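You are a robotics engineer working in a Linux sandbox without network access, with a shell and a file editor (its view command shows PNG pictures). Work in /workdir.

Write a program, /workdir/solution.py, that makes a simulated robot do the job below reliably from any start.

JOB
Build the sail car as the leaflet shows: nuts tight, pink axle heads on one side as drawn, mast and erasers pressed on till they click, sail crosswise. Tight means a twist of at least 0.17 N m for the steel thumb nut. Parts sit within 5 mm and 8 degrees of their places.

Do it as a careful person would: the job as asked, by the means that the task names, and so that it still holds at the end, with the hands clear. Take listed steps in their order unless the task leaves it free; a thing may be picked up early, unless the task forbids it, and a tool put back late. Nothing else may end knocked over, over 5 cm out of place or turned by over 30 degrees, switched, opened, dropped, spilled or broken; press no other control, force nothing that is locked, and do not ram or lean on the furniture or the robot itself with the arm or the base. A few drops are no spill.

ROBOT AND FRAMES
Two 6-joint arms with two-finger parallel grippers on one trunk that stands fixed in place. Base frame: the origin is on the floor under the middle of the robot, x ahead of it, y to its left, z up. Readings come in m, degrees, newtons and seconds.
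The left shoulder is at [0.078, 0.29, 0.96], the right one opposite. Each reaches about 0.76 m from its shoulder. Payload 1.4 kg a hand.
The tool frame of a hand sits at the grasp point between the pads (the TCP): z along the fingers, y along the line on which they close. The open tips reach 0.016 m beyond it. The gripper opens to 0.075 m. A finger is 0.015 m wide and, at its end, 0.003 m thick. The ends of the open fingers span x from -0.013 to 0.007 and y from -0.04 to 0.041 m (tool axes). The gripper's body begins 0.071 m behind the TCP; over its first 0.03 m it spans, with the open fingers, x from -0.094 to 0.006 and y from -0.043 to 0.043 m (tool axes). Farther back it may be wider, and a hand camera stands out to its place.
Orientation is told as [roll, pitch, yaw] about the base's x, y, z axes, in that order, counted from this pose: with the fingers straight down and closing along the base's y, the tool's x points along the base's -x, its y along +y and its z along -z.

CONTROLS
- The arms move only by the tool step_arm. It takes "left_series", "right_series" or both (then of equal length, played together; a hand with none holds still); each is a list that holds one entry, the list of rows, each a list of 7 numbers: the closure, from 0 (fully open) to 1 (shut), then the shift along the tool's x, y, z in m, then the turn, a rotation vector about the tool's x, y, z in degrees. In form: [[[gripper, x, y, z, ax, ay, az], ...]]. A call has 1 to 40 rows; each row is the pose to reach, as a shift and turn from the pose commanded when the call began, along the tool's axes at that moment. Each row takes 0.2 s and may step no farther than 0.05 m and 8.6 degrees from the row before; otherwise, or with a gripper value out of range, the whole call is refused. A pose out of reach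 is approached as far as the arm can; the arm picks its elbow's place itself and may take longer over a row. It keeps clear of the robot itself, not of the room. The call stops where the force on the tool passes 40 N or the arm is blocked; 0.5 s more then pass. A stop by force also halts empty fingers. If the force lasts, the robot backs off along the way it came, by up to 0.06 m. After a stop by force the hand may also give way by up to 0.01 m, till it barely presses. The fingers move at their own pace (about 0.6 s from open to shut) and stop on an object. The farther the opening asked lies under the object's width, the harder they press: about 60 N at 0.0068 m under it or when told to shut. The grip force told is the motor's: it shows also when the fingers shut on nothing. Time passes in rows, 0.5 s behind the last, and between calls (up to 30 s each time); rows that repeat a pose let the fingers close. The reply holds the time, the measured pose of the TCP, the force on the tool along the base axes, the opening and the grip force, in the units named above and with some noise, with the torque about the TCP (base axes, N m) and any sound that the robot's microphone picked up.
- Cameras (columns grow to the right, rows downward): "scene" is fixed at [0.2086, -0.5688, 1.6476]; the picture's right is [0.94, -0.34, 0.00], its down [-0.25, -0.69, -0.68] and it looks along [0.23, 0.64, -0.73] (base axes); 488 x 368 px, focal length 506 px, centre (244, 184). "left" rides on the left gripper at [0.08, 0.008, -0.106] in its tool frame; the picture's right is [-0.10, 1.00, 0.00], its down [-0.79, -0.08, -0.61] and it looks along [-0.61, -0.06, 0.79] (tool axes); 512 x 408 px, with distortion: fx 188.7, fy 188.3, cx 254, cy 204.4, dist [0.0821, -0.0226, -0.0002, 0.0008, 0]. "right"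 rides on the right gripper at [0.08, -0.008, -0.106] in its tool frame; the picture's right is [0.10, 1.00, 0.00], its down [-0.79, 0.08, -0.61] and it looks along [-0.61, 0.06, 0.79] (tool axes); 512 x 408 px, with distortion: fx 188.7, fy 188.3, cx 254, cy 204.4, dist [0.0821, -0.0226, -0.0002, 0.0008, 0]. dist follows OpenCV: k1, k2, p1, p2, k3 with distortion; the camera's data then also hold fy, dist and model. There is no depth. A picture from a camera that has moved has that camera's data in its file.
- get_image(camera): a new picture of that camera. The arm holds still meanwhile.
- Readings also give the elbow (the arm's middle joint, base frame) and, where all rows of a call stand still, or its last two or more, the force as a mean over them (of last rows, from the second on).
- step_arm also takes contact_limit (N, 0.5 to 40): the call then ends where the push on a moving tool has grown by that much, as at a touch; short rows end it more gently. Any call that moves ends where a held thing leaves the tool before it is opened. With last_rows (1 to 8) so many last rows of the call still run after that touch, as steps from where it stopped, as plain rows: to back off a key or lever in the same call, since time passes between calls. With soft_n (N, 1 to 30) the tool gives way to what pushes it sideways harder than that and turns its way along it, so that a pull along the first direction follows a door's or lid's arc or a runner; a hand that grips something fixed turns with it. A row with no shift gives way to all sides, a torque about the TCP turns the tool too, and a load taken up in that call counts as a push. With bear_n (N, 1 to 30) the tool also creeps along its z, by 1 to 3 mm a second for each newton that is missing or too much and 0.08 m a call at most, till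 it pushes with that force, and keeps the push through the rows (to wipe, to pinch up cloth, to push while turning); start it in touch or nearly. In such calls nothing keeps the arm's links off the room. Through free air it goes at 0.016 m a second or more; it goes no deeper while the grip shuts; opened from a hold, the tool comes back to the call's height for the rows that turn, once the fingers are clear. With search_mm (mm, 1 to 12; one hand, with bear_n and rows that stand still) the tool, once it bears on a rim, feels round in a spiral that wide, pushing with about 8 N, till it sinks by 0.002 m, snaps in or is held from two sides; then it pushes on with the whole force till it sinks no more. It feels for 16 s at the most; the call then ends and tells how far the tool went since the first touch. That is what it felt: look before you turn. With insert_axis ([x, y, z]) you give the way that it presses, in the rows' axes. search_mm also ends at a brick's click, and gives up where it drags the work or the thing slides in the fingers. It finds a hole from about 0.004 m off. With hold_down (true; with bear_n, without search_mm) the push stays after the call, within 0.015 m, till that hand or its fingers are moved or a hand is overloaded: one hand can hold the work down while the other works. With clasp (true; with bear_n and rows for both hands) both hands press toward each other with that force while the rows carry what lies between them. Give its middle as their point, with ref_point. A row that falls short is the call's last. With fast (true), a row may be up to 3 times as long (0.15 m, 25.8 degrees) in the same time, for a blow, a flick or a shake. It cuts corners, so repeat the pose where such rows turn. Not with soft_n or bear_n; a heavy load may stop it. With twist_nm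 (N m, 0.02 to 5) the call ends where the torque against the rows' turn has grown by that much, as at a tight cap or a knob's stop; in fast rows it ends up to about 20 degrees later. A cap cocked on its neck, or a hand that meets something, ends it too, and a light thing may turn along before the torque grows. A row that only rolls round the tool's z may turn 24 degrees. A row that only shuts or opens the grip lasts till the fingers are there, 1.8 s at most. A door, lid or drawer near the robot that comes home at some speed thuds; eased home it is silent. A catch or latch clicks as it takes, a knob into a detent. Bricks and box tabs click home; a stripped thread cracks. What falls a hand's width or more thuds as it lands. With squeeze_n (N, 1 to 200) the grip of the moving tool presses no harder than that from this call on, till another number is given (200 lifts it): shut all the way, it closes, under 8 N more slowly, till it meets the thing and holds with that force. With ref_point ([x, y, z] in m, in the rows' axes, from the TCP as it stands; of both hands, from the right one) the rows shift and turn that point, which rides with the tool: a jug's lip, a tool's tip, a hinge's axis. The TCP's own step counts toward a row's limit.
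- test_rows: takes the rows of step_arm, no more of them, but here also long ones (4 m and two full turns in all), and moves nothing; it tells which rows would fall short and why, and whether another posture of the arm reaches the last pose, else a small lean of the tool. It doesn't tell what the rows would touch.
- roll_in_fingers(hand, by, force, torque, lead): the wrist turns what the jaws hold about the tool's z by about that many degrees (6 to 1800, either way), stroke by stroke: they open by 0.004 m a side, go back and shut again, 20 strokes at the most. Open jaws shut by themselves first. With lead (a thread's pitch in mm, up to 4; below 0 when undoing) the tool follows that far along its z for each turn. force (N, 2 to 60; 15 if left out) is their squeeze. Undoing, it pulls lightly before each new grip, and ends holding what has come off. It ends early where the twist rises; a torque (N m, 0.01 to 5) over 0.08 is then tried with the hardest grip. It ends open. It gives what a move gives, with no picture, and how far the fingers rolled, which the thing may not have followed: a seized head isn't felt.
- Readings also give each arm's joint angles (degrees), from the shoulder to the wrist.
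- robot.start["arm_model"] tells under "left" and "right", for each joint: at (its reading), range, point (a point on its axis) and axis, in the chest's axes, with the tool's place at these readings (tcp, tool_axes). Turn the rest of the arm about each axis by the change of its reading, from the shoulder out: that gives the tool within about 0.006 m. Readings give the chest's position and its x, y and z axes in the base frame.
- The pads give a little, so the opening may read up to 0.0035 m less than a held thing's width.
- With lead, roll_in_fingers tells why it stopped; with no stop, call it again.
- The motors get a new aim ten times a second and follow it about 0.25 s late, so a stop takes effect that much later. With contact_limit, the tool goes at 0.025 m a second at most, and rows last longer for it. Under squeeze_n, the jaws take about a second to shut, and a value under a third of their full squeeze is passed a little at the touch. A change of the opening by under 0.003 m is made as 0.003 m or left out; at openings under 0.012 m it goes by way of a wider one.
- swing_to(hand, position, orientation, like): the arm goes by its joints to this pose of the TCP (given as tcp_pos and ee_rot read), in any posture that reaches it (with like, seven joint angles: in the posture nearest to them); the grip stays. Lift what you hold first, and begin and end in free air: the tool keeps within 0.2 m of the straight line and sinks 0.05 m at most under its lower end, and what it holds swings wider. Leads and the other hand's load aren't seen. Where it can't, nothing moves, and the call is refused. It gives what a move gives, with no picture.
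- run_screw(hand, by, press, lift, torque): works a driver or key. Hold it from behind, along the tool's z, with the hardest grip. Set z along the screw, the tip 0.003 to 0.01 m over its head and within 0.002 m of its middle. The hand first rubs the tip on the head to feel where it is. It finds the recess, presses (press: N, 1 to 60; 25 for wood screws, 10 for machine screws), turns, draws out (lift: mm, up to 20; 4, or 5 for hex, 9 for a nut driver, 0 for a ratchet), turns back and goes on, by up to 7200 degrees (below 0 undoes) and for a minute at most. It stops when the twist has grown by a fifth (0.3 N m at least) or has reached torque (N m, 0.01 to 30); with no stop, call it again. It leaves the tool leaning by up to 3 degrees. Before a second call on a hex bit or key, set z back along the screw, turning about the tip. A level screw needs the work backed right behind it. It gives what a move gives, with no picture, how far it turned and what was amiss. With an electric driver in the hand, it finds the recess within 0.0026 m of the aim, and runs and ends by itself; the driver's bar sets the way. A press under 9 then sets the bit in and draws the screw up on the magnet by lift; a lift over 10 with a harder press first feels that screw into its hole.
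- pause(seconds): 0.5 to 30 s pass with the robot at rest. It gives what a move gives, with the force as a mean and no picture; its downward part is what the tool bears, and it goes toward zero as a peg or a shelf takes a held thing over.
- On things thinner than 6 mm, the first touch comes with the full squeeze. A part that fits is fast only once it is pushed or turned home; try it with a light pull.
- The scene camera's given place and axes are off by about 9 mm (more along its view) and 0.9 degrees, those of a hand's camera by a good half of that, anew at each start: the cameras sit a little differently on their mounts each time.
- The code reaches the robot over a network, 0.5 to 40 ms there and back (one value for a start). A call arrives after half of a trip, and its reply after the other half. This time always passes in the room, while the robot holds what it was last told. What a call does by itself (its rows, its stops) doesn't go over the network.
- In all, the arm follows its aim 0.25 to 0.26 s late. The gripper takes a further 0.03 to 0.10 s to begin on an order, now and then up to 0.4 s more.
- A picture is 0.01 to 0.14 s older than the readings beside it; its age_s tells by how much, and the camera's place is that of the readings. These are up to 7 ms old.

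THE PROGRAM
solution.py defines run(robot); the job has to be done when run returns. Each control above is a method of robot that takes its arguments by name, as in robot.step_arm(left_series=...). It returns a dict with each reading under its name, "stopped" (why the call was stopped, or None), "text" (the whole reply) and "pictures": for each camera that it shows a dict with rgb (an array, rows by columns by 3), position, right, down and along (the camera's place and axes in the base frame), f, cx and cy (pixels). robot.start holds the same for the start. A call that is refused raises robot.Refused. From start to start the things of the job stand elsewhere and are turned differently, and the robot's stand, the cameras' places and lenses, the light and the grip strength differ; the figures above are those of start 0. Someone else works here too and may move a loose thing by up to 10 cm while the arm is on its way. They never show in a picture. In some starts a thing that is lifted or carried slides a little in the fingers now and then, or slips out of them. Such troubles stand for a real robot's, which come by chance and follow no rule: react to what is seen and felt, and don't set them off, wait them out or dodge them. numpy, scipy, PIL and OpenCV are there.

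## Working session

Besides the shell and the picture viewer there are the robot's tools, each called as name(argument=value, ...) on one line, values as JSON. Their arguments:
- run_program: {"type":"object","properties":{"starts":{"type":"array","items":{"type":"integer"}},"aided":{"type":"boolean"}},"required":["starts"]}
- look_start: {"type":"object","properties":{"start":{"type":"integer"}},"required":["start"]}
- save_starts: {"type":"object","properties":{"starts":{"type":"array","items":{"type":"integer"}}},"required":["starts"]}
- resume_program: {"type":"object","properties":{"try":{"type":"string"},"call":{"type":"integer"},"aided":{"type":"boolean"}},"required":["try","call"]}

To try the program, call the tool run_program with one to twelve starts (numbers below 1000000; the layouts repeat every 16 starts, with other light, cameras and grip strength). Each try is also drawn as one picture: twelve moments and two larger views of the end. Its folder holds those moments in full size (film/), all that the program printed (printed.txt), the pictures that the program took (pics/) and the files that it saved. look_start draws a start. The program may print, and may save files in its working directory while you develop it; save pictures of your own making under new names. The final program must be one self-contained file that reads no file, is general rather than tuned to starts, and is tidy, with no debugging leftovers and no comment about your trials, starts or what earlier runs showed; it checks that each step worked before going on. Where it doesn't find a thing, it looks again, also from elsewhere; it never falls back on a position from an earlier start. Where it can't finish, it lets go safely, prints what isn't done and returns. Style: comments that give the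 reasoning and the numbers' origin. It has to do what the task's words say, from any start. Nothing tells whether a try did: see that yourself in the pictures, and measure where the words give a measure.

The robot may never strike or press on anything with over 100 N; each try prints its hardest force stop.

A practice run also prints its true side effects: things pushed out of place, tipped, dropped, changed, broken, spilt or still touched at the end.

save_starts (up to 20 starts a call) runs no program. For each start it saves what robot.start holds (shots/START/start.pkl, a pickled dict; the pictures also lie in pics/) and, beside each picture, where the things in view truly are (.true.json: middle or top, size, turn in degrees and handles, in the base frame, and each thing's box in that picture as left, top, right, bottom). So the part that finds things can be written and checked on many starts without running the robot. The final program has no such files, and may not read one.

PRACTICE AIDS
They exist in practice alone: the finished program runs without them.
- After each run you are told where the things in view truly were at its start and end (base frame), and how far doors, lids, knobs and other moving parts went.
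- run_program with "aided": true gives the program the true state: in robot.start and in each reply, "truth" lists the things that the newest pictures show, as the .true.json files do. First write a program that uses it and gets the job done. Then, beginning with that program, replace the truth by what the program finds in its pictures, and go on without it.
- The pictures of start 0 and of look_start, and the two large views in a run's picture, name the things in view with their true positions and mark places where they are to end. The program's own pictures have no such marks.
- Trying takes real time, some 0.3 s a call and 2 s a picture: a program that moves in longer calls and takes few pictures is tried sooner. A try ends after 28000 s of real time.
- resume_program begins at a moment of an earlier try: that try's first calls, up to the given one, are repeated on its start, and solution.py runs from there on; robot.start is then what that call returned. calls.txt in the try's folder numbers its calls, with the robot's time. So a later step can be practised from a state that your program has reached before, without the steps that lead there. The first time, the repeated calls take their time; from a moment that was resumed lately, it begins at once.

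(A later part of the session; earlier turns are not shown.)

```bash
cd /workdir && ls && wc -l src/*.py dev/*.py && ls runs | tail -20
```

```text
__pycache__
dev
mk.sh
pics
runs
shots
solution.py
src
start0
tmp
    98 src/a_head.py
   490 src/b_vision.py
    61 src/c_kin.py
   244 src/d_kit.py
   205 src/e_arm.py
   151 src/f_move.py
   248 src/g_see.py
   264 src/h_handle.py
   363 src/i_build.py
    13 dev/armfit.py
    29 dev/armfit2.py
    62 dev/ba.py
    46 dev/base.py
    77 dev/dbg.py
    22 dev/e1.py
    29 dev/e10.py
    29 dev/e2.py
    32 dev/e3.py
    55 dev/e4.py
    62 dev/e5.py
    12 dev/e6.py
    35 dev/e7.py
    40 dev/e8.py
    35 dev/e9.py
    82 dev/geo.py
    29 dev/kin.py
    19 dev/lib.py
    59 dev/mock.py
    12 dev/rec.py
    13 dev/sheet.py
    29 dev/t1.py
    16 dev/t10.py
    29 dev/t2.py
     7 dev/t3.py
    16 dev/t4.py
    36 dev/t5.py
    32 dev/t6.py
    24 dev/t7.py
    32 dev/t8.py
    20 dev/t9.py
    80 dev/wire.py
    79 dev/wire2.py
  3316 total
006_start15
007_start3
007_start4
008_start0
008_start13
009_start12
009_start14
009_start2
009_start5
009_start6
009_start9
010_start15
010_start4
011_start15
012_start15
013_start15
014_start16
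014_start20
014_start24
014_start29
```

```bash
cd /workdir && cat src/a_head.py src/c_kin.py src/d_kit.py
```

```text
import copy
import itertools
from functools import partial

import cv2
import numpy as np
from scipy.linalg import block_diag
from scipy.spatial import ConvexHull, cKDTree
from scipy.spatial.transform import Rotation

X, Y, Z = np.eye(3)


# ---------------------------------------------------------------------------------------------
# Poses: 4 x 4 matrices. Lengths are in mm and angles in degrees, except at the robot's calls.
# ---------------------------------------------------------------------------------------------

def unit(v):
    v = np.asarray(v, float)
    return v / np.maximum(np.linalg.norm(v, axis=-1, keepdims=True), 1e-12)


def turn(vector):
    """The rotation matrix of a rotation vector in degrees."""
    return cv2.Rodrigues(np.radians(np.asarray(vector, float)))[0]


def turn_of(R):
    """The rotation vector, in degrees, of a rotation matrix or a pose."""
    return Rotation.from_matrix(R[:3, :3]).as_rotvec(degrees=True)


def pose(p=(0, 0, 0), R=None):
    T = np.eye(4)
    T[:3, 3] = p
    if R is not None:
        T[:3, :3] = R
    return T


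def inv(T):
    return pose(-T[:3, :3].T @ T[:3, 3], T[:3, :3].T)


def apply(T, points):
    return np.asarray(points, float) @ T[:3, :3].T + T[:3, 3]


def nudge(step):
    """The pose of six numbers: a shift and a rotation vector."""
    return pose(step[:3], turn(step[3:]))


def offset(A, B):
    """The six numbers that lead from pose A to pose B, in A's axes."""
    D = inv(A) @ B
    return np.r_[D[:3, 3], turn_of(D)]


def shifted(T, shift):
    return pose(shift) @ T


def turned(T, vector, about):
    """T after a rotation about a point; vector and point are in the frame that T is given in."""
    R = turn(vector)
    return pose(about - R @ about, R) @ T


def angle(a, b):
    return np.degrees(np.arccos(np.clip(unit(a) @ unit(b), -1, 1)))


def swing(a, b):
    """The shortest rotation vector that takes direction a to direction b."""
    axis = np.cross(unit(a), unit(b))
    if np.linalg.norm(axis) < 1e-9:
        axis = np.cross(a, X if abs(unit(a)[0]) < 0.9 else Y)
    return unit(axis) * angle(a, b)


def along(p, direction):
    """A pose at p whose z axis has the given direction."""
    return pose(p, turn(swing(Z, direction)))


def rms(values):
    return float(np.sqrt(np.mean(np.square(values))))


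def spread(*deviations):
    """The covariance of independent numbers with these standard deviations."""
    return np.diag(np.square(deviations).astype(float))


def between(A, B, share):
    """The pose on the straight way from A to B."""
    return A @ nudge(share * offset(A, B))


# ---------------------------------------------------------------------------------------------
# An arm's geometry, as robot.start["arm_model"] gives it. side is +1 (left) or -1 (right).
# ---------------------------------------------------------------------------------------------

ROOT = np.array([60.0, 300.0, 0.0])     # the left arm's first joint, from the chest
SHOULDER, UPPER, FORE, WRIST, HAND = 20.0, 264.0, 252.24, 74.0, 166.5      # the links' lengths
BEND = 13.76                            # the elbow's reading when the arm is straight
ASIDE = 44.0                            # the TCP lies this far off the roll axis, along the tool's x
LOWEST = np.array([-148.0, -88, 2, -88, 2, -118])
HIGHEST = np.array([173.0, 118, 175, 88, 178, 118])
DOWN = np.diag([-1.0, 1.0, -1.0])       # the tool's axes at roll, pitch, yaw = 0


def spin(axis, degrees):
    """Rotation matrices about x, y or z (axis 0, 1 or 2) for one angle or many."""
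    a, i, j = np.radians(degrees), (axis + 1) % 3, (axis + 2) % 3
    R = np.zeros(np.shape(a) + (3, 3))
    R[..., axis, axis] = 1
    R[..., i, i] = R[..., j, j] = np.cos(a)
    R[..., j, i], R[..., i, j] = np.sin(a), -np.sin(a)
    return R


def chain(q, side):
    """For six joint angles: a point on each joint's axis, those axes, and the tool's pose from the chest."""
    A = spin(2, -side * q[0])
    upper, fore, B = A @ spin(1, [q[1], q[1] + q[2] - BEND, q[1] + q[2] + q[3]])
    C = B @ spin(0, -side * (q[4] - 90))
    R = C @ spin(2, -side * q[5])
    points = np.cumsum([ROOT * [1, side, 1], SHOULDER * A[:, 0], UPPER * upper[:, 2], FORE * fore[:, 2],
                        WRIST * B[:, 2], HAND * C[:, 2]], axis=0)
    axes = np.array([-side * Z, A[:, 1], A[:, 1], A[:, 1], -side * B[:, 0], -side * C[:, 2]])
    return points, axes, pose(points[5] + ASIDE * R[:, 0], R)


def jacobian(q, side, at=(0, 0, 0)):
    """How a point of the tool shifts and turns (chest's axes) for each degree of each joint."""
    points, axes, T = chain(q, side)
    return np.vstack([np.radians(np.cross(axes, apply(T, at) - points)).T, axes.T])


def solve_joints(T, side):
    """The joint angles for one tool pose or many (from the chest), and the reach to spare in mm."""
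    R = T[..., :3, :3]
    w = T[..., :3, 3] - HAND * R[..., 2] - ASIDE * R[..., 0] - ROOT * [1, side, 1]
    bearing = np.degrees(np.arctan2(w[..., 1], w[..., 0]))
    M = spin(2, -bearing) @ R
    pitch = np.degrees(np.arctan2(M[..., 0, 2], M[..., 2, 2])) % 360
    lean = -np.degrees(np.arcsin(np.clip(M[..., 1, 2], -1, 1)))
    N = spin(0, -lean) @ spin(1, -pitch) @ M
    roll = np.degrees(np.arctan2(N[..., 1, 0], N[..., 0, 0]))
    out = np.hypot(w[..., 0], w[..., 1]) - SHOULDER - WRIST * np.sin(np.radians(pitch))
    up = w[..., 2] - WRIST * np.cos(np.radians(pitch))
    span = np.hypot(out, up)
    bend = np.arccos(np.clip((span ** 2 - UPPER ** 2 - FORE ** 2) / (2 * UPPER * FORE), -1, 1))
    shoulder = np.degrees(np.arctan2(out, up) - np.arctan2(FORE * np.sin(bend), UPPER + FORE * np.cos(bend)))
    elbow = np.degrees(bend) + BEND
    q = np.stack([-side * bearing, shoulder, elbow, pitch - shoulder - elbow, 90 - side * lean, -side * roll], -1)
    return q, UPPER + FORE - span


# ---------------------------------------------------------------------------------------------
# The kit. Its sizes were measured in close-up pictures. The board's frame has its origin in the
# middle of the board's top, x toward the car's nose, y to the car's left and z up.
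# ---------------------------------------------------------------------------------------------

# Colours as they look on a face that points up and on one that points sideways.
SLATE, TABLE = ((85, 115, 135), (70, 60, 45)), ((175, 175, 135), (105, 105, 80))
PLY, GROOVE = ((190, 190, 155), (65, 60, 40)), ((120, 120, 100), (70, 65, 45))
WOOD, CORK = ((140, 115, 80), (65, 50, 30)), ((130, 115, 80), (85, 75, 50))
TYRE, BLUE = ((170, 185, 165), (105, 120, 105)), ((30, 60, 140), (20, 40, 95))
GREEN, YELLOW = ((55, 160, 95), (25, 90, 45)), ((185, 175, 55), (130, 120, 30))
PINK, CEDAR = ((185, 130, 185), (130, 85, 130)), ((185, 175, 130), (140, 125, 90))
PURPLE, WHITE = ((100, 60, 160), (65, 35, 110)), ((195, 210, 215), (125, 135, 135))
RED, ORANGE = ((160, 50, 50), (115, 35, 35)), ((205, 125, 45), (140, 80, 25))
GREY, HOLE = ((55, 62, 66), (35, 40, 40)), ((35, 35, 30), (30, 30, 25))

TABLE_TOP = -11.0           # the board is 11 mm thick
BOARD_HEIGHT = 751.0        # of its top, over the floor
CHASSIS_TOP, DECK_TOP, STUD_TOP = 32.0, 40.0, 52.0
STUD_X, AXLE_X, MAST_X = 28.0, 58.0, 102.5
WHEEL_Y, WHEEL_RADIUS, HUB_HALF = 47.5, 25.5, 10.8
AXLE_LENGTH, HEAD_LENGTH, MAST_LENGTH, COLLAR_TOP = 159.0, 14.0, 162.0, 60.0
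NUT_HEIGHT, ERASER_LENGTH, SAIL_HEIGHT = 14.0, 37.0, 75.0
WHEEL_STORES = ((0, 190), (0, 270), (-25, -190), (-25, -270))
HUB_STORES = ((50, -190), (50, -270))
AXLE_STORES = (-120, 120)

# How far off a thing may be, in mm and degrees: lying level or tilted, between the pads, and in the cradle.
LEVEL, TILTED = spread(1.5, 1.5, 0.3, 0.5, 0.5, 3), spread(2, 2, 0.7, 6, 6, 6)
SNUG, SLIPPED = spread(1, 0.4, 1, 0.6, 2, 0.6), spread(5, 0.5, 5, 1.5, 12, 1.5)
CRADLED = spread(0.4, 0.4, 0.05, 0.05, 0.05, 0.3)


def fence(x, y, half_x, half_y, bar, height):
    """Four low bars round a part's place."""
    x0, x1, y0, y1, z = x - half_x, x + half_x, y - half_y, y + half_y, (0, height)
    return [box((x0, x0 + bar), (y0, y1), z, WOOD), box((x1 - bar, x1), (y0, y1), z, WOOD),
            box((x0 + bar, x1 - bar), (y0, y0 + bar), z, WOOD), box((x0 + bar, x1 - bar), (y1 - bar, y1), z, WOOD)]


def make_board():
    """The board with its label, the chassis' cradle, and the holders of the other parts."""
    solids = [box((-150, 150), (-350, 350), (TABLE_TOP, 0), SLATE), box((-145, -131), (-60, 60), (0, 0.2), WHITE),
              box((-97.6, -85.7), (-24, 24), (0, 22), WOOD), box((121, 132.6), (-24, 24), (0, 22), WOOD),
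              box((-85.7, 121), (-24, 24), (0, 14), WOOD), box((107.3, 132.7), (-182.7, -157.3), (0, 22), WOOD),
              rod(0, 7.4, 4.7, 4.7, WOOD, (125, 105))]
    for s in (-1, 1):
        solids.append(box((-25.8, 25.8), (s * 35.8, s * 45.4), (0, 26), WOOD))
        solids.append(box((-145, -85), (-255 + s * 46, -255 + s * 53.7), (0, 8), WOOD))
        for x in (-AXLE_X, AXLE_X):
            solids += fence(x, s * WHEEL_Y, 22, 11.7, 3.3, 5.8)
    for x, y in WHEEL_STORES:
        solids += fence(x, y, 22, 12, 3.1, 5.8)
    for x, y in HUB_STORES:
        solids += fence(x, y, 12, 23.1, 3.2, 3.2)
    for x, y in itertools.product(AXLE_STORES, (205, 285)):
        for x0, x1, top in ((-14, -5.6, 16.7), (-5.6, 5.6, 12), (5.6, 14, 16.7)):
            solids.append(box((x + x0, x + x1), (y - 3.8, y + 3.8), (0, top), WOOD))
    return Thing('board', solids)


def make_table():
    """The table round the board, and the room taken by the leaning leaflet and by the tub behind the board."""
    leaflet = [(x + 0.75 * (z - TABLE_TOP), y, z) for x in (180, 230) for y in (-400, 400) for z in (TABLE_TOP, 260)]
    return Thing('table', [box((-197, 400), (-520, 480), (TABLE_TOP - 25, TABLE_TOP), TABLE, False),
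                           Hull(leaflet, (BEYOND, BEYOND), False),
                           box((130, 400), (-650, -355), (TABLE_TOP, 100), (BEYOND, BEYOND), False)])


def make_shelf():
    """The plate that carries the arms, in the chest's frame."""
    return Thing('shelf', [box((-90, 170), (-430, 430), (-110, -65), GREY, False)])


def ground(points):
    """The height of the board or the table under the points."""
    return np.where((np.abs(points[..., :2]) <= (150, 350)).all(-1), 0, TABLE_TOP)


def make_chassis():
    width, height, a, b = (-35, 35), (14.5, CHASSIS_TOP), AXLE_X - 5.8, AXLE_X + 5.8
    solids = [box(x, width, height, PLY) for x in ((-85, -b), (-a, a), (b, 85))]
    solids += [box((85, 120), (-20, 20), height, PLY), rod(31, CHASSIS_TOP + 0.05, 5.75, 5.75, HOLE, (MAST_X, 0))]
    for s in (-1, 1):
        solids += [box((s * a, s * b), width, (14.5, 21), GROOVE), rod(CHASSIS_TOP, STUD_TOP, 3, 3, STEEL, (s * STUD_X, 0))]
    return Thing('chassis', solids)


def spins(step, flips=False):
    """Turns about a part's own z, so many degrees apart; with `flips` also with that axis reversed."""
    turns = [pose(R=spin(2, a)) for a in np.arange(0, 360, step)]
    return np.array(turns + [pose(R=spin(0, 180)) @ T for T in turns if flips])


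def grasp(point, pitch, depth, frame=np.eye(3)):
    """
    A tool pose in a part's frame. The fingers close along the frame's y and come down its z, pitched about
    y. The part's `point` lies between the pads, `depth` from their tips and in the middle of their width.
    """
    R = frame @ spin(1, -pitch) @ DOWN
    return pose(point - R @ [1 - 0.3 * max(depth - 6, 0), 0, TIP - depth], R)


def bite(height, pitch, depth):
    """A grasp across a rod along z. The pads reach `depth` past its axis, and cover it evenly round that height."""
    R = spin(1, -pitch) @ DOWN
    corners = np.array([(7.2, 0, 0), (7.2, 0, TIP), (-5.2, 0, TIP), (-18.5, 0, 0)]) @ R.T
    past = corners[:, 0] * np.sign(R[0, 2])
    past += depth - past.max()
    ends = [a + (b - a) * u / (u - v) for a, b, u, v in zip(corners, np.roll(corners, 1, 0), past, np.roll(past, 1))
            if (u > 0) != (v > 0)]
    return pose(height * Z - np.mean(ends, 0), R)


class Part(Thing):
    """
    A loose part. likes: the poses in which it looks the same. grasps: rows of (tool pose, width between the
    pads, cost). squeeze: in N. rests: how it can lie on a flat top. way_out: the lift that frees it.
    """

    def __init__(self, name, solids, T, likes, grasps, squeeze, rests, way_out=20.0):
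        super().__init__(name, solids, T)
        self.likes, self.squeeze, self.rests, self.way_out = likes, squeeze, rests, way_out
        self.grasps, self.widths, self.costs = (np.array(column) for column in zip(*grasps))
        self.round = len(likes) > 4
        self.known = self.sure = self.stored = T is not None
        self.doubt, self.fitted, self.roomy = LEVEL, False, {}

    def nearest(self, place):
        """Of the poses that look like `place`, the one nearest to the part's own."""
        like = max(place @ self.likes, key=lambda T: (T[:3, :3] * self.T[:3, :3]).sum())
        return pose(like[:3, 3], turn(swing(self.axis, like[:3, 2])) @ self.T[:3, :3]) if self.round else like

    def lose(self):
        self.known = self.sure = self.stored = self.fitted = False


def make_deck():
    solids = [box((-80, 80), (-28, 28), (-4, 4), GREEN)]
    solids += [rod(-4.05, 4.05, 4.3, 4.3, HOLE, (x, 0)) for x in (-STUD_X, STUD_X)]
    grasps = [(grasp(0 * Z, pitch, depth), 56, abs(depth - 3) / 2)
              for pitch in range(-45, 46, 5) for depth in (0, 1, 2, 3)]
    return Part('deck', solids, pose((-115, -255, 12), spin(2, 90)), spins(180, True), grasps, 25, [pose(4 * Z)])


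def make_nut():
    """A twelve-sided head, 10 mm high, on a boss. The origin lies halfway up the whole."""
    half = NUT_HEIGHT / 2
    solids = [rod(-3, half, 11.85, 11.85, STEEL), rod(-half, -3, 7, 7, STEEL), rod(-half - 0.05, half + 0.05, 3.5, 3.5, HOLE)]
    grasps = [(grasp(2 * Z, pitch, depth), 23.5, (6 - depth) / 2) for pitch in range(-180, 180, 5) for depth in (2, 4, 6)]
    return Part('nut', solids, None, spins(10), grasps, 20, [pose(half * Z), along(half * Z, -Z), along(11.7 * Z, X)])


def make_wheel(x, y):
    solids = [rod(-5.9, 5.9, WHEEL_RADIUS, WHEEL_RADIUS, TYRE), rod(-6, 6, 24.7, 24.7, BLUE),
              rod(-HUB_HALF, HUB_HALF, 9.3, 9.3, CORK), rod(-HUB_HALF - 0.05, HUB_HALF + 0.05, 6.3, 6.3, HOLE)]
    # By the faces, between the rim and the hub; a wheel that has fallen over only by the tyre.
    grasps = [(grasp(19 * Y, pitch, 5, spin(0, -90)), 12, (pitch / 30) ** 2) for pitch in range(-40, 41, 10)]
    grasps += [(grasp(0 * Z, pitch, 4), 51, 6) for pitch in range(-60, 61, 10)]
    rests = [along(WHEEL_RADIUS * Z, X), pose(12.8 * Z, spin(1, 16))]
    return Part('wheel', solids, along((x, y, WHEEL_RADIUS), Y), spins(10, True), grasps, 20, rests)


def pencil(start, length, radius, paint):
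    """A pencil's shaft from `start` on, its sharpened cone and its lead."""
    return [rod(start, length - 15, radius, radius, paint), rod(length - 15, length - 4.4, radius, 2.3, CEDAR),
            rod(length - 4.4, length, 2.3, 0.8, HOLE if paint is YELLOW else paint)]


def make_axle(x):
    solids = [rod(0, HEAD_LENGTH, 8.3, 8.3, PINK)] + pencil(HEAD_LENGTH, AXLE_LENGTH, 4.85, YELLOW)
    # By the head, so that it can be pushed all the way in.
    grasps = [(bite(height, pitch, depth), 16.5, abs(height - 7) / 2 + (8 - depth) / 3)
              for pitch in range(-140, 141, 10) if abs(pitch) > 30 for height in (4, 7) for depth in (5, 8)]
    return Part('axle', solids, along((x, 318.5, 17.1), -Y), spins(10), grasps, 30, [along(8.3 * Z, (1, 0, -0.025))])


def make_eraser(name, paint, T):
    """A cap eraser: its opening lies at the origin, and z runs to its closed end."""
    solids = [rod(0, 28.5, 8.3, 8.3, paint), rod(28.5, ERASER_LENGTH, 8.3, 3.8, paint),
              rod(-0.05, 1, 6.6, 6.6, 0.55 * np.array(paint))]
    grasps = [(bite(height, pitch, depth), 16.5, abs(height - 19) / 4 + (5.5 - depth) / 1.5)
              for pitch in range(-140, 141, 10) if abs(pitch) > 30 for height in (15, 19) for depth in (3.5, 5.5)]
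    return Part(name, solids, T, spins(10), grasps, 25, [along(8.3 * Z, X)])


def make_mast():
    solids = pencil(0, MAST_LENGTH, 5.35, PURPLE) + [rod(COLLAR_TOP - 5, COLLAR_TOP, 7.6, 7.6, TYRE)]
    # The lower the grasp, the less a slant in the fingers moves the foot.
    grasps = [(grasp(height * Z, pitch, 12), 10, height / 30)
              for pitch in range(-130, 131, 10) for height in range(40, 131, 10) if abs(height - COLLAR_TOP) > 15]
    return Part('mast', solids, pose((120, -170, 0)), spins(10), grasps, 40, [along(5.3 * Z, (1, 0, 0.04))], 35)


def make_sail():
    height = (0, SAIL_HEIGHT)
    solids = [box((-0.9, 0.9), (-45.6, 45.6), height, WHITE), rod(*height, 7.2, 7.2, WHITE),
              rod(-0.05, SAIL_HEIGHT + 0.05, 5.6, 5.6, HOLE)]
    solids += [box((-1, 1), (s * 18.8, s * 34.3), height, RED) for s in (-1, 1)]
    # By the tube, a finger on either side of the card, which lets them close up to 30 degrees askew.
    grasps = [(grasp(level * Z, pitch, 7, spin(2, 90 + skew)), 14.5, (skew / 20) ** 2)
              for pitch in range(-100, 101, 5) for skew in range(-20, 21, 10) for level in (62, 69)]
    return Part('sail', solids, pose((120, -275, 0)), spins(180), grasps, 10, [np.eye(4)], 40)


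# ---------------------------------------------------------------------------------------------
# A hand's shape, in the tool frame of the left one; the right one is its mirror image in y.
# ---------------------------------------------------------------------------------------------

TIP = 15.5          # the fingertips reach this far beyond the TCP
FULL_GAP = 75.0

# The fingers' outline as the hand's camera sees it: the finger's side (0: the rail), and the corners.
OUTLINE = ((-1, ((7.25, -1.66, 11.77), (7.43, -6.22, -14.96), (7.77, -23.03, -56.2), (6.3, -24.52, -63.27), (-40, -24.09, -63.42))),
           (-1, ((-53.45, -1.75, -41.74), (-18.3, 0, -0.18), (-5.13, 0, 14.53), (6.95, 0, 13.65))),
           (1, ((-41.98, 25.21, -69.89), (3.92, 24.64, -70.3), (7.11, 22.29, -51.8), (7.73, 6.48, -15.38), (6.21, 2.38, 13.69))),
           (1, ((3.01, 0, 14.53), (-5.62, 0, 14.79), (-18.73, 0, 0.04), (-49.49, 1.84, -36.65))),
           (1, ((7.16, -12.2, -65.35), (6.92, -31.99, -65.25))),
           (0, ((-0.68, -1.3, -71.55), (-0.47, -19.4, -71.66))))


def make_finger(outward):
    """A thin wedge at the tip and a thick one behind it; the pad lies in the plane y = 0."""
    waist = [(7.5, 0, -15), (7.5, 6.5, -15), (-31, 0, -15), (-31, 3, -15)]
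    tip = [(x, y, TIP) for x in (7.2, -5.2) for y in (0, 2.4)]
    root = [(7.5, 23, -54), (7, 25, -70), (7, 0, -70), (-42, 25, -70), (-78, 0, -70), (-78, 3, -70)]
    heel = [(x, y, z) for x, z in ((-55, -44), (-55, -70), (-96, -70), (-96, -62)) for y in (0, 8)]
    return Thing('finger', [Hull(np.array(corners) * [1, outward, 1], GREY, False)
                            for corners in (waist + tip, waist + root, heel)])


def make_palm(side):
    """The gripper's body, its motor, and the camera on its stick."""
    camera = list(itertools.product((-18, 18), (-17, 17), (-32, 2))) @ spin(1, 37.5)
    return Thing('palm', [box((-94, 7), (-47, 47), (-101, -69), GREY, False),
                          rod(-150, -101, 36, 36, GREY, (-ASIDE, 0), False),
                          Round((-15, 0, -135), (85, 8 * side, -126), 7, 7, GREY, False),
                          Hull(camera + [80, 8 * side, -106], GREY, False)])


def make_link(length, radius):
    return Thing('link', [rod(-radius, length + radius, radius, radius, (BEYOND, BEYOND), seen=False)])
```

```bash
cd /workdir && cat src/e_arm.py src/f_move.py
```

```text
# ---------------------------------------------------------------------------------------------
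# An arm: where its hand truly is, and how it has to be told to get somewhere.
# ---------------------------------------------------------------------------------------------

STIFFNESS = np.array([80.0, 80, 80, 10, 10, 10])        # N m a radian that a joint trails its aim
FRICTION = np.array([0.17, 0.3, 0.17, 0.27, 0.27, 0.24])    # degrees that a moving joint trails for friction
PARKED = np.array([0.0, 0, 100, 75, 90, 0])             # folded up in front of its shoulder, clear of the kit


class Trouble(Exception):
    """Something has gone otherwise than planned."""


class NoWay(Trouble):
    """No clear way was found; nothing has moved."""


class Flaws:
    """
    The readings miss the hand by some mm and degrees. Nearly all of that comes from the joints' zeros, their
    sag under the arm's weight, the board's place and the camera's mount. These 24 numbers are fitted to the
    places that the camera has found for the hand. What is left over is passed on to postures near by.
    """
    PRIOR = np.r_[[2.5] * 6, 0.01, 0.2, 0.3, 0.8, 0.8, 0.5, 20, 20, 4, 0.3, 0.3, 2, 0.5, 0.5, 0.5, 0.2, 0.2, 0.2] ** 2
    NEAR, ANEW = spread(0.7, 0.7, 0.7, 0.12, 0.12, 0.12), spread(0.25, 0.25, 0.25, 0.05, 0.05, 0.05)

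    def __init__(self, side, chest):
        self.side, self.chest, self.x, self.fixes = side, chest, np.zeros(24), []
        self.postures, self.weights = np.zeros((0, 6)), np.zeros((0, 6))
        self.slopes, self.inverse = np.zeros((0, 24)), np.zeros((0, 0))

    @property
    def base(self):
        """The chest's pose in the board's frame."""
        return nudge(self.x[12:18]) @ self.chest

    def weight(self, q):
        """The torques, in N m, of about a kilogram each at the elbow, the wrist and the gripper."""
        points, axes, T = chain(q, self.side)
        levers = np.array([points[2], points[3], apply(T, (-40, 0, -130))])[:, None] - points
        return -0.00981 * (np.cross(axes, levers)[..., 2] * (np.arange(6) < [[2], [3], [6]])).sum(0)

    def bent(self, q):
        return q + self.x[:6] + self.x[6:12] * self.weight(q)

    def likeness(self, q):
        return np.exp(-0.5 * (((q - self.postures) / [15, 15, 20, 25, 25, 40]) ** 2).sum(1))

    def tip(self, q):
        return nudge(self.x[18:] + self.NEAR @ (self.likeness(q) @ self.weights))

    def pose(self, q):
        """The tool's true pose at these readings."""
        return self.base @ chain(self.bent(q), self.side)[2] @ self.tip(q)

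    def joints(self, T):
        """The readings at which the tool truly has this pose."""
        q = solve_joints(inv(self.base) @ T, self.side)[0]
        for _ in range(2):
            q = q + solve_joints(inv(self.base) @ T @ inv(self.tip(q)), self.side)[0] - self.bent(q)
        return q

    def many_joints(self, T):
        """The same, roughly, for many poses; and the reach that is left to the arm as it is told."""
        q, spare = solve_joints(inv(self.base) @ T, self.side)
        typical = np.array([0.0, 40, 80, 40, 90, 0])
        q = q + typical - self.bent(typical)
        told = (UPPER + FORE) * (1 - np.cos(np.radians(np.maximum(q[..., 2] - BEND, 0)) / 2))
        return q, np.minimum(spare, told)

    def slope(self, q):
        """The tool's pose without the part passed on, and how it goes with each of the 24 numbers."""
        bent = self.bent(q)
        flange = chain(bent, self.side)[2]
        T = self.base @ flange @ nudge(self.x[18:])
        J = block_diag(flange[:3, :3].T, flange[:3, :3].T) @ jacobian(bent, self.side)
        board = block_diag(T[:3, :3].T, T[:3, :3].T)
        board[:3, 3:] = T[:3, :3].T @ np.radians(np.cross(np.eye(3), T[:3, 3])).T
        return T, np.c_[J, J * self.weight(q), board, np.eye(6)]

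    def learn(self, q, T, doubt):
        self.fixes = self.fixes[-44:] + [(q, T, doubt)]
        self.postures = np.array([fix[0] for fix in self.fixes])
        rest = np.kron([self.likeness(q) for q in self.postures], self.NEAR)
        rest += block_diag(*[fix[2] + self.ANEW for fix in self.fixes])
        for _ in range(3 if len(self.fixes) < 4 else 1):
            poses, slopes = zip(*[self.slope(q) for q in self.postures])
            self.slopes = np.vstack(slopes)
            misses = np.concatenate([offset(T, fix[1]) for T, fix in zip(poses, self.fixes)])
            self.inverse = np.linalg.inv(self.slopes * self.PRIOR @ self.slopes.T + rest)
            weights = self.inverse @ (misses + self.slopes @ self.x)
            self.x, self.weights = self.PRIOR * (weights @ self.slopes), weights.reshape(-1, 6)

    def doubt(self, q):
        """The covariance of pose(q), in the tool's frame."""
        slope = self.slope(q)[1]
        shared = slope * self.PRIOR @ self.slopes.T + np.kron(self.likeness(q), self.NEAR)
        return slope * self.PRIOR @ slope.T + self.NEAR + self.ANEW - shared @ self.inverse @ shared.T


class Arm:
    """q: the joints as read. aim: as last told. T: the tool's true pose. load, hold: a part, and its pose in the tool."""

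    def __init__(self, name, start):
        self.name, self.side = name, 1 if name == 'left' else -1
        self.chest = pose(1000 * np.asarray(start['chest position']), np.array(start['chest axes']).T)
        self.flaws = Flaws(self.side, self.chest)
        self.palm, self.fingers = make_palm(self.side), [make_finger(-1), make_finger(1)]
        self.links = [make_link(FORE, 34), make_link(WRIST - 10, 36), make_link(0, 38)]
        self.hand = [self.palm] + self.fingers
        self.load = self.hold = None
        self.take(start)
        self.aim, self.droop, self.opening = self.q, np.zeros(6), FULL_GAP
        self.mount = inv(self.read) @ View(start['pictures'][name]).T

    def take(self, reply):
        R = Rotation.from_euler('xyz', reply[self.name + '_ee_rot'], degrees=True).as_matrix() @ DOWN
        self.read = pose(1000 * np.asarray(reply[self.name + '_tcp_pos']), R)
        self.q = solve_joints(inv(self.chest) @ self.read, self.side)[0]
        self.gap = 1000 * reply[self.name + '_finger_gap']
        self.refresh()

    def refresh(self):
        self.T = self.flaws.pose(self.q)
        self.show()

    def show(self, q=None, T=None, gap=None):
        """Puts the arm's model, with its load, in a posture (by default the present one) and returns its things."""
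        if q is None:
            q, T = self.q, self.T
        points, _, flange = chain(self.flaws.bent(q), self.side)
        base = self.flaws.base
        points, T = apply(base, points), base @ flange if T is None else T
        self.palm.T = T
        for finger, outward in zip(self.fingers, (-1, 1)):
            finger.T = T @ pose(outward * (self.gap if gap is None else gap) / 2 * Y)
        for link, a, b in zip(self.links, points[2:], points[3:]):
            link.T = along(a, b - a)
        if self.load:
            self.load.T = T @ self.hold
        return self.things

    @property
    def things(self):
        return self.hand + self.links + ([self.load] if self.load else [])

    def rows(self, aims):
        """step_arm's rows for a series of joint aims."""
        origin, closure = chain(self.aim, self.side)[2], float(np.clip(1 - self.opening / FULL_GAP, 0, 1))
        steps = [offset(origin, chain(q, self.side)[2]) for q in aims]
        return [[closure, *map(float, step[:3] / 1000), *map(float, step[3:])] for step in steps]

    def paced(self, corners, pace=45.0, degrees=8.0):
        """Joint aims, a row apart, through the corners; a row goes `pace` mm or so many degrees at the most."""
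        corners = np.array(corners)
        fine = np.vstack([corners[:1]] + [np.linspace(a, b, 2 + int(np.abs(b - a).max() / 3))[1:]
                                          for a, b in zip(corners, corners[1:])])
        poses = [chain(q, self.side)[2] for q in fine]
        steps = np.array([offset(A, B) for A, B in zip(poses, poses[1:])])
        lengths = np.maximum(np.linalg.norm(steps[:, :3], axis=1) / pace, np.linalg.norm(steps[:, 3:], axis=1) / degrees)
        way = np.r_[0, np.cumsum(lengths + 1e-9)]
        # A soft arm swings, so the speed builds up and dies down over two rows.
        for n in itertools.count(1):
            speed = np.minimum(1, np.minimum(np.arange(1, n + 1), np.arange(n, 0, -1)) / 2.5)
            if speed.sum() >= way[-1]:
                at = np.cumsum(speed) / speed.sum() * way[-1]
                return list(np.array([np.interp(at, way, column) for column in fine.T]).T)

    def strain(self, q, force, at):
        """By how many degrees the joints' aims must lead, for a point `at` of the tool to push with this force."""
        J = jacobian(self.flaws.bent(q), self.side, at)[:3]
        return np.degrees(np.degrees(J.T @ (self.flaws.base[:3, :3].T @ force)) / 1000 / STIFFNESS)

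    def unease(self, T):
        """For many tool poses: how awkward each is (infinite out of reach), and the joints."""
        q, spare = self.flaws.many_joints(T)
        margin = np.minimum(q - LOWEST, HIGHEST - q).min(-1)
        cost = (np.maximum(45 - spare, 0) / 20) ** 2 + (np.maximum(20 - margin, 0) / 10) ** 2
        cost += ((q[..., 4] - 90) / 70) ** 2 + (q[..., 5] / 150) ** 2
        # A nearly straight arm sticks: it needs 10 mm to spare, which bends the elbow by 22 degrees.
        return np.where((spare > 10) & (margin > 4), cost, np.inf), q

    def calibrate(self, views):
        """Finds the camera's place on the hand from the outline of the open fingers."""
        points, runs = [], []
        for finger, corners in OUTLINE:
            corners = (np.array(corners) + finger * FULL_GAP / 2 * Y) * [1, self.side, 1]
            for a, b in zip(corners, corners[1:]):
                for share in np.linspace(0.08, 0.92, 4 + int(np.linalg.norm(b - a) / 2)):
                    points.append(a + share * (b - a))
                    runs.append(unit(b - a))
        points, runs = apply(inv(self.mount), points), np.array(runs) @ self.mount[:3, :3]
        run = views[0].pixels(points + 0.1 * runs) - views[0].pixels(points)
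        dark_to_light = np.tile(weigh(np.full(3, 0.9)), (len(points), 1))
        sets = [Edges(view, points, self.side * unit(run[:, ::-1] * [-1, 1]), dark_to_light, np.ones(len(points)))
                for view in views]
        doubt = spread(3.5, 3.5, 5.5, 0.35, 0.35, 0.35)     # as the task gives it: 5 mm and half a degree
        start = guess(sets, lambda shifts, turns: [v.pixels((points - shifts[:, None]) @ turns) for v in views], doubt)
        x, _, hits = settle(lambda x: [v.pixels(apply(inv(nudge(x)), points)) for v in views], sets,
                            np.linalg.inv(doubt), (4, 3, 2, 1.5), start)
        if hits.mean() > 0.6:
            self.mount = self.mount @ nudge(x)
        return hits.mean() > 0.6


# ---------------------------------------------------------------------------------------------
# Moving among the things.
# ---------------------------------------------------------------------------------------------

class Moving:
    """The two arms, the things on the table, and the ways to move the one among the other."""

    def __init__(self, robot):
        self.robot, self.heard, self.random = robot, '', np.random.default_rng(1)
        self.left, self.right = self.arms = Arm('left', robot.start), Arm('right', robot.start)
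        self.board, self.table, self.shelf, self.chassis = make_board(), make_table(), make_shelf(), make_chassis()
        self.deck, self.mast, self.sail = make_deck(), make_mast(), make_sail()
        self.nuts = [make_nut(), make_nut()]
        self.wheels = [make_wheel(x, y) for x, y in WHEEL_STORES]
        self.axles = [make_axle(x) for x in AXLE_STORES]
        self.hubs = [make_eraser('hub eraser', WHITE, along((x, y + 18.2, 8.3), -Y)) for x, y in HUB_STORES]
        self.cap = make_eraser('mast eraser', ORANGE, None)
        self.parts = [self.deck, *self.nuts, *self.wheels, *self.axles, *self.hubs, self.mast, self.sail, self.cap]

    def other(self, arm):
        return self.right if arm is self.left else self.left

    def standing(self, but=()):
        """The things whose places are known and that no hand holds."""
        loads = [arm.load for arm in self.arms]
        things = [self.board, self.table, self.shelf, self.chassis] + [p for p in self.parts if p.known]
        self.shelf.T = self.right.flaws.base
        return [thing for thing in things if thing not in loads and thing not in but]

    def everything(self):
        return self.standing() + self.left.things + self.right.things

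    def call(self, control, **arguments):
        reply = getattr(self.robot, control)(**arguments)
        for arm in self.arms:
            arm.take(reply)
        self.heard += ' '.join(line for line in reply['text'].splitlines() if 'sound' in line or 'heard' in line)
        return reply

    def anchor(self, arm):
        """Rows count from the pose last told, which no reading gives; swing_to tells the arm a known one."""
        aim = arm.q
        rot = Rotation.from_matrix(arm.read[:3, :3] @ DOWN).as_euler('xyz', degrees=True)
        try:
            self.call('swing_to', hand=arm.name, position=list(arm.read[:3, 3] / 1000), orientation=list(rot))
        except self.robot.Refused:
            pass
        arm.aim = aim

    def send(self, series, **options):
        """Plays each arm's joint aims, a row each."""
        limit = 3 if options.get('fast') else 1
        for arm, aims in series.items():
            series[arm] = []
            for a, b in zip([arm.aim] + aims, aims):
                step = offset(chain(a, arm.side)[2], chain(b, arm.side)[2])
                n = 1 + int(max(np.linalg.norm(step[:3]) / 48, np.linalg.norm(step[3:]) / 8.3) / limit)
                series[arm] += list(np.linspace(a, b, n + (n > 1) + 1)[1:])
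        length = max(map(len, series.values()))
        for first in range(0, length, 40):
            part = {arm: (aims + aims[-1:] * length)[first:min(first + 40, length)] for arm, aims in series.items()}
            reply = self.call('step_arm', **{arm.name + '_series': [arm.rows(aims)] for arm, aims in part.items()}, **options)
            for arm, aims in part.items():
                arm.aim = aims[-1]
                if reply['stopped']:
                    self.anchor(arm)
            if reply['stopped']:
                raise Trouble(reply['stopped'])

    def grip(self, arm, opening, squeeze=None):
        arm.opening = opening
        self.send({arm: [arm.aim]}, **({'squeeze_n': float(squeeze)} if squeeze else {}))

    def follow(self, arm, corners, pace, free=True, **options):
        """Takes the joints through these readings. Each aim leads by the joint's friction and droop."""
        leads = [FRICTION * np.clip((b - a) / 0.2, -1, 1) for a, b in zip([arm.q] + corners, corners)]
        aims = [q + lead + arm.droop for q, lead in zip(corners, leads)]
        self.send({arm: arm.paced([arm.aim] + aims, pace, 24 if options.get('fast') else min(8, pace / 3))}, **options)
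        if free:
            arm.droop = arm.droop + 0.3 * np.clip(corners[-1] - arm.q, -1, 1)

    def glide(self, arm, T, pace=14.0, free=True):
        """Moves the tool in a straight line. free: nothing is going to be touched."""
        step = offset(arm.T, T)
        n = 1 + int(np.linalg.norm(step[:3]) / 25 + np.linalg.norm(step[3:]) / 8)
        self.follow(arm, [arm.flaws.joints(between(arm.T, T, (i + 1) / n)) for i in range(n)], pace, free)

    def home_in(self, arm, T, at, tolerance, slack=None, tries=5):
        """
        The joints stick and slip, so a move ends a mm or two off. This corrects the aims till the tool's point
        `at` is within the tolerance of where pose T has it; along the direction `slack` it may be 2.5 times that.
        """
        care = np.eye(3) if slack is None else np.eye(3) - 0.6 * np.outer(slack, slack)
        for left in range(tries, -1, -1):
            miss, tilt = care @ (apply(T, at) - apply(arm.T, at)), turn_of(T @ inv(arm.T))
            if np.linalg.norm(miss) < tolerance and np.linalg.norm(tilt) < 1.5 or not left:
                return np.linalg.norm(miss) < tolerance
            R = arm.flaws.base[:3, :3]
            J = block_diag(care @ R, 0.7 * R) @ jacobian(arm.flaws.bent(arm.q), arm.side, at)
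            step = np.linalg.solve(J.T @ J + 0.5 * np.eye(6), J.T @ np.r_[miss, 0.7 * tilt])
            bound = 2.5 * FRICTION + np.abs(step)
            self.send({arm: [arm.q + arm.droop + np.clip(arm.aim + 0.9 * step - arm.q - arm.droop, -bound, bound)]})

    def room(self, arm, q, within, but=(), alone=False):
        """How far the arm with its load would be from everything else at these joint readings."""
        things = self.standing(but) + ([] if alone else self.other(arm).things)
        gap = clearance(arm.show(q, None, max(arm.gap, arm.opening)), things, within)
        arm.show()
        return gap

    def passable(self, arm, a, b, ends, but):
        """Whether the joints' straight way from a to b is clear: by 18 mm, or less near the trip's tight ends."""
        length, share = np.abs(b - a) @ [9, 9, 8, 4.5, 4, 2.2] / 1.6 + 1e-6, 0.0      # about the mm that the hand goes
        while share < 1:
            q = a + share * (b - a)
            p = chain(q, arm.side)[2][:3, 3]
            need = min([18] + [gap + 0.12 * np.linalg.norm(p - end) for end, gap in ends])
            gap = self.room(arm, q, need + 30, but)
            if gap < need:
                return False
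            share += max(8, gap - need / 2) / length
        return True

    def travel(self, arm, goal, but=()):
        """Takes the arm round the things to a tool pose or to joint readings."""
        goal = arm.flaws.joints(goal) if goal.ndim == 2 else goal
        ends = [(chain(q, arm.side)[2][:3, 3], 0.6 * self.room(arm, q, 30, but) - 1.5) for q in (arm.q, goal)]
        # Leaning the upper arm back lifts the hand; bending the elbow with it draws the hand in as well.
        lifts = [np.array([0, -back, bend, -bend / 2, 0, 0]) for back, bend in ((0, 0), (4, 0), (10, 0), (20, 5), (25, 25))]
        ways = sorted(([arm.q + a, goal + b] for a in lifts for b in lifts),
                      key=lambda way: sum(np.abs(np.diff([arm.q] + way + [goal], axis=0)) @ [1, 1, 1, 0.5, 0.5, 0.5]))
        ways += [[arm.q + a, PARKED, goal + b] for a in lifts for b in lifts]
        known = {}
        for way in ways:
            corners = [arm.q] + way + [goal]
            for a, b in sorted(zip(corners, corners[1:]), key=lambda leg: np.abs(leg[0] - leg[1]).sum()):
                key = (*a, *b)
                if key not in known:
                    known[key] = (b > LOWEST).all() and (b < HIGHEST).all() and self.passable(arm, a, b, ends, but)
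                if not known[key]:
                    break
            else:
                corners = [b for a, b in zip(corners, corners[1:]) if np.abs(b - a).max() > 0] or [goal]
                return self.follow(arm, corners, 45)
        raise NoWay('no free way for the %s hand' % arm.name)

    def park(self, arm):
        if np.abs(arm.q - PARKED).max() > 5 and not arm.load:
            self.travel(arm, PARKED)
```

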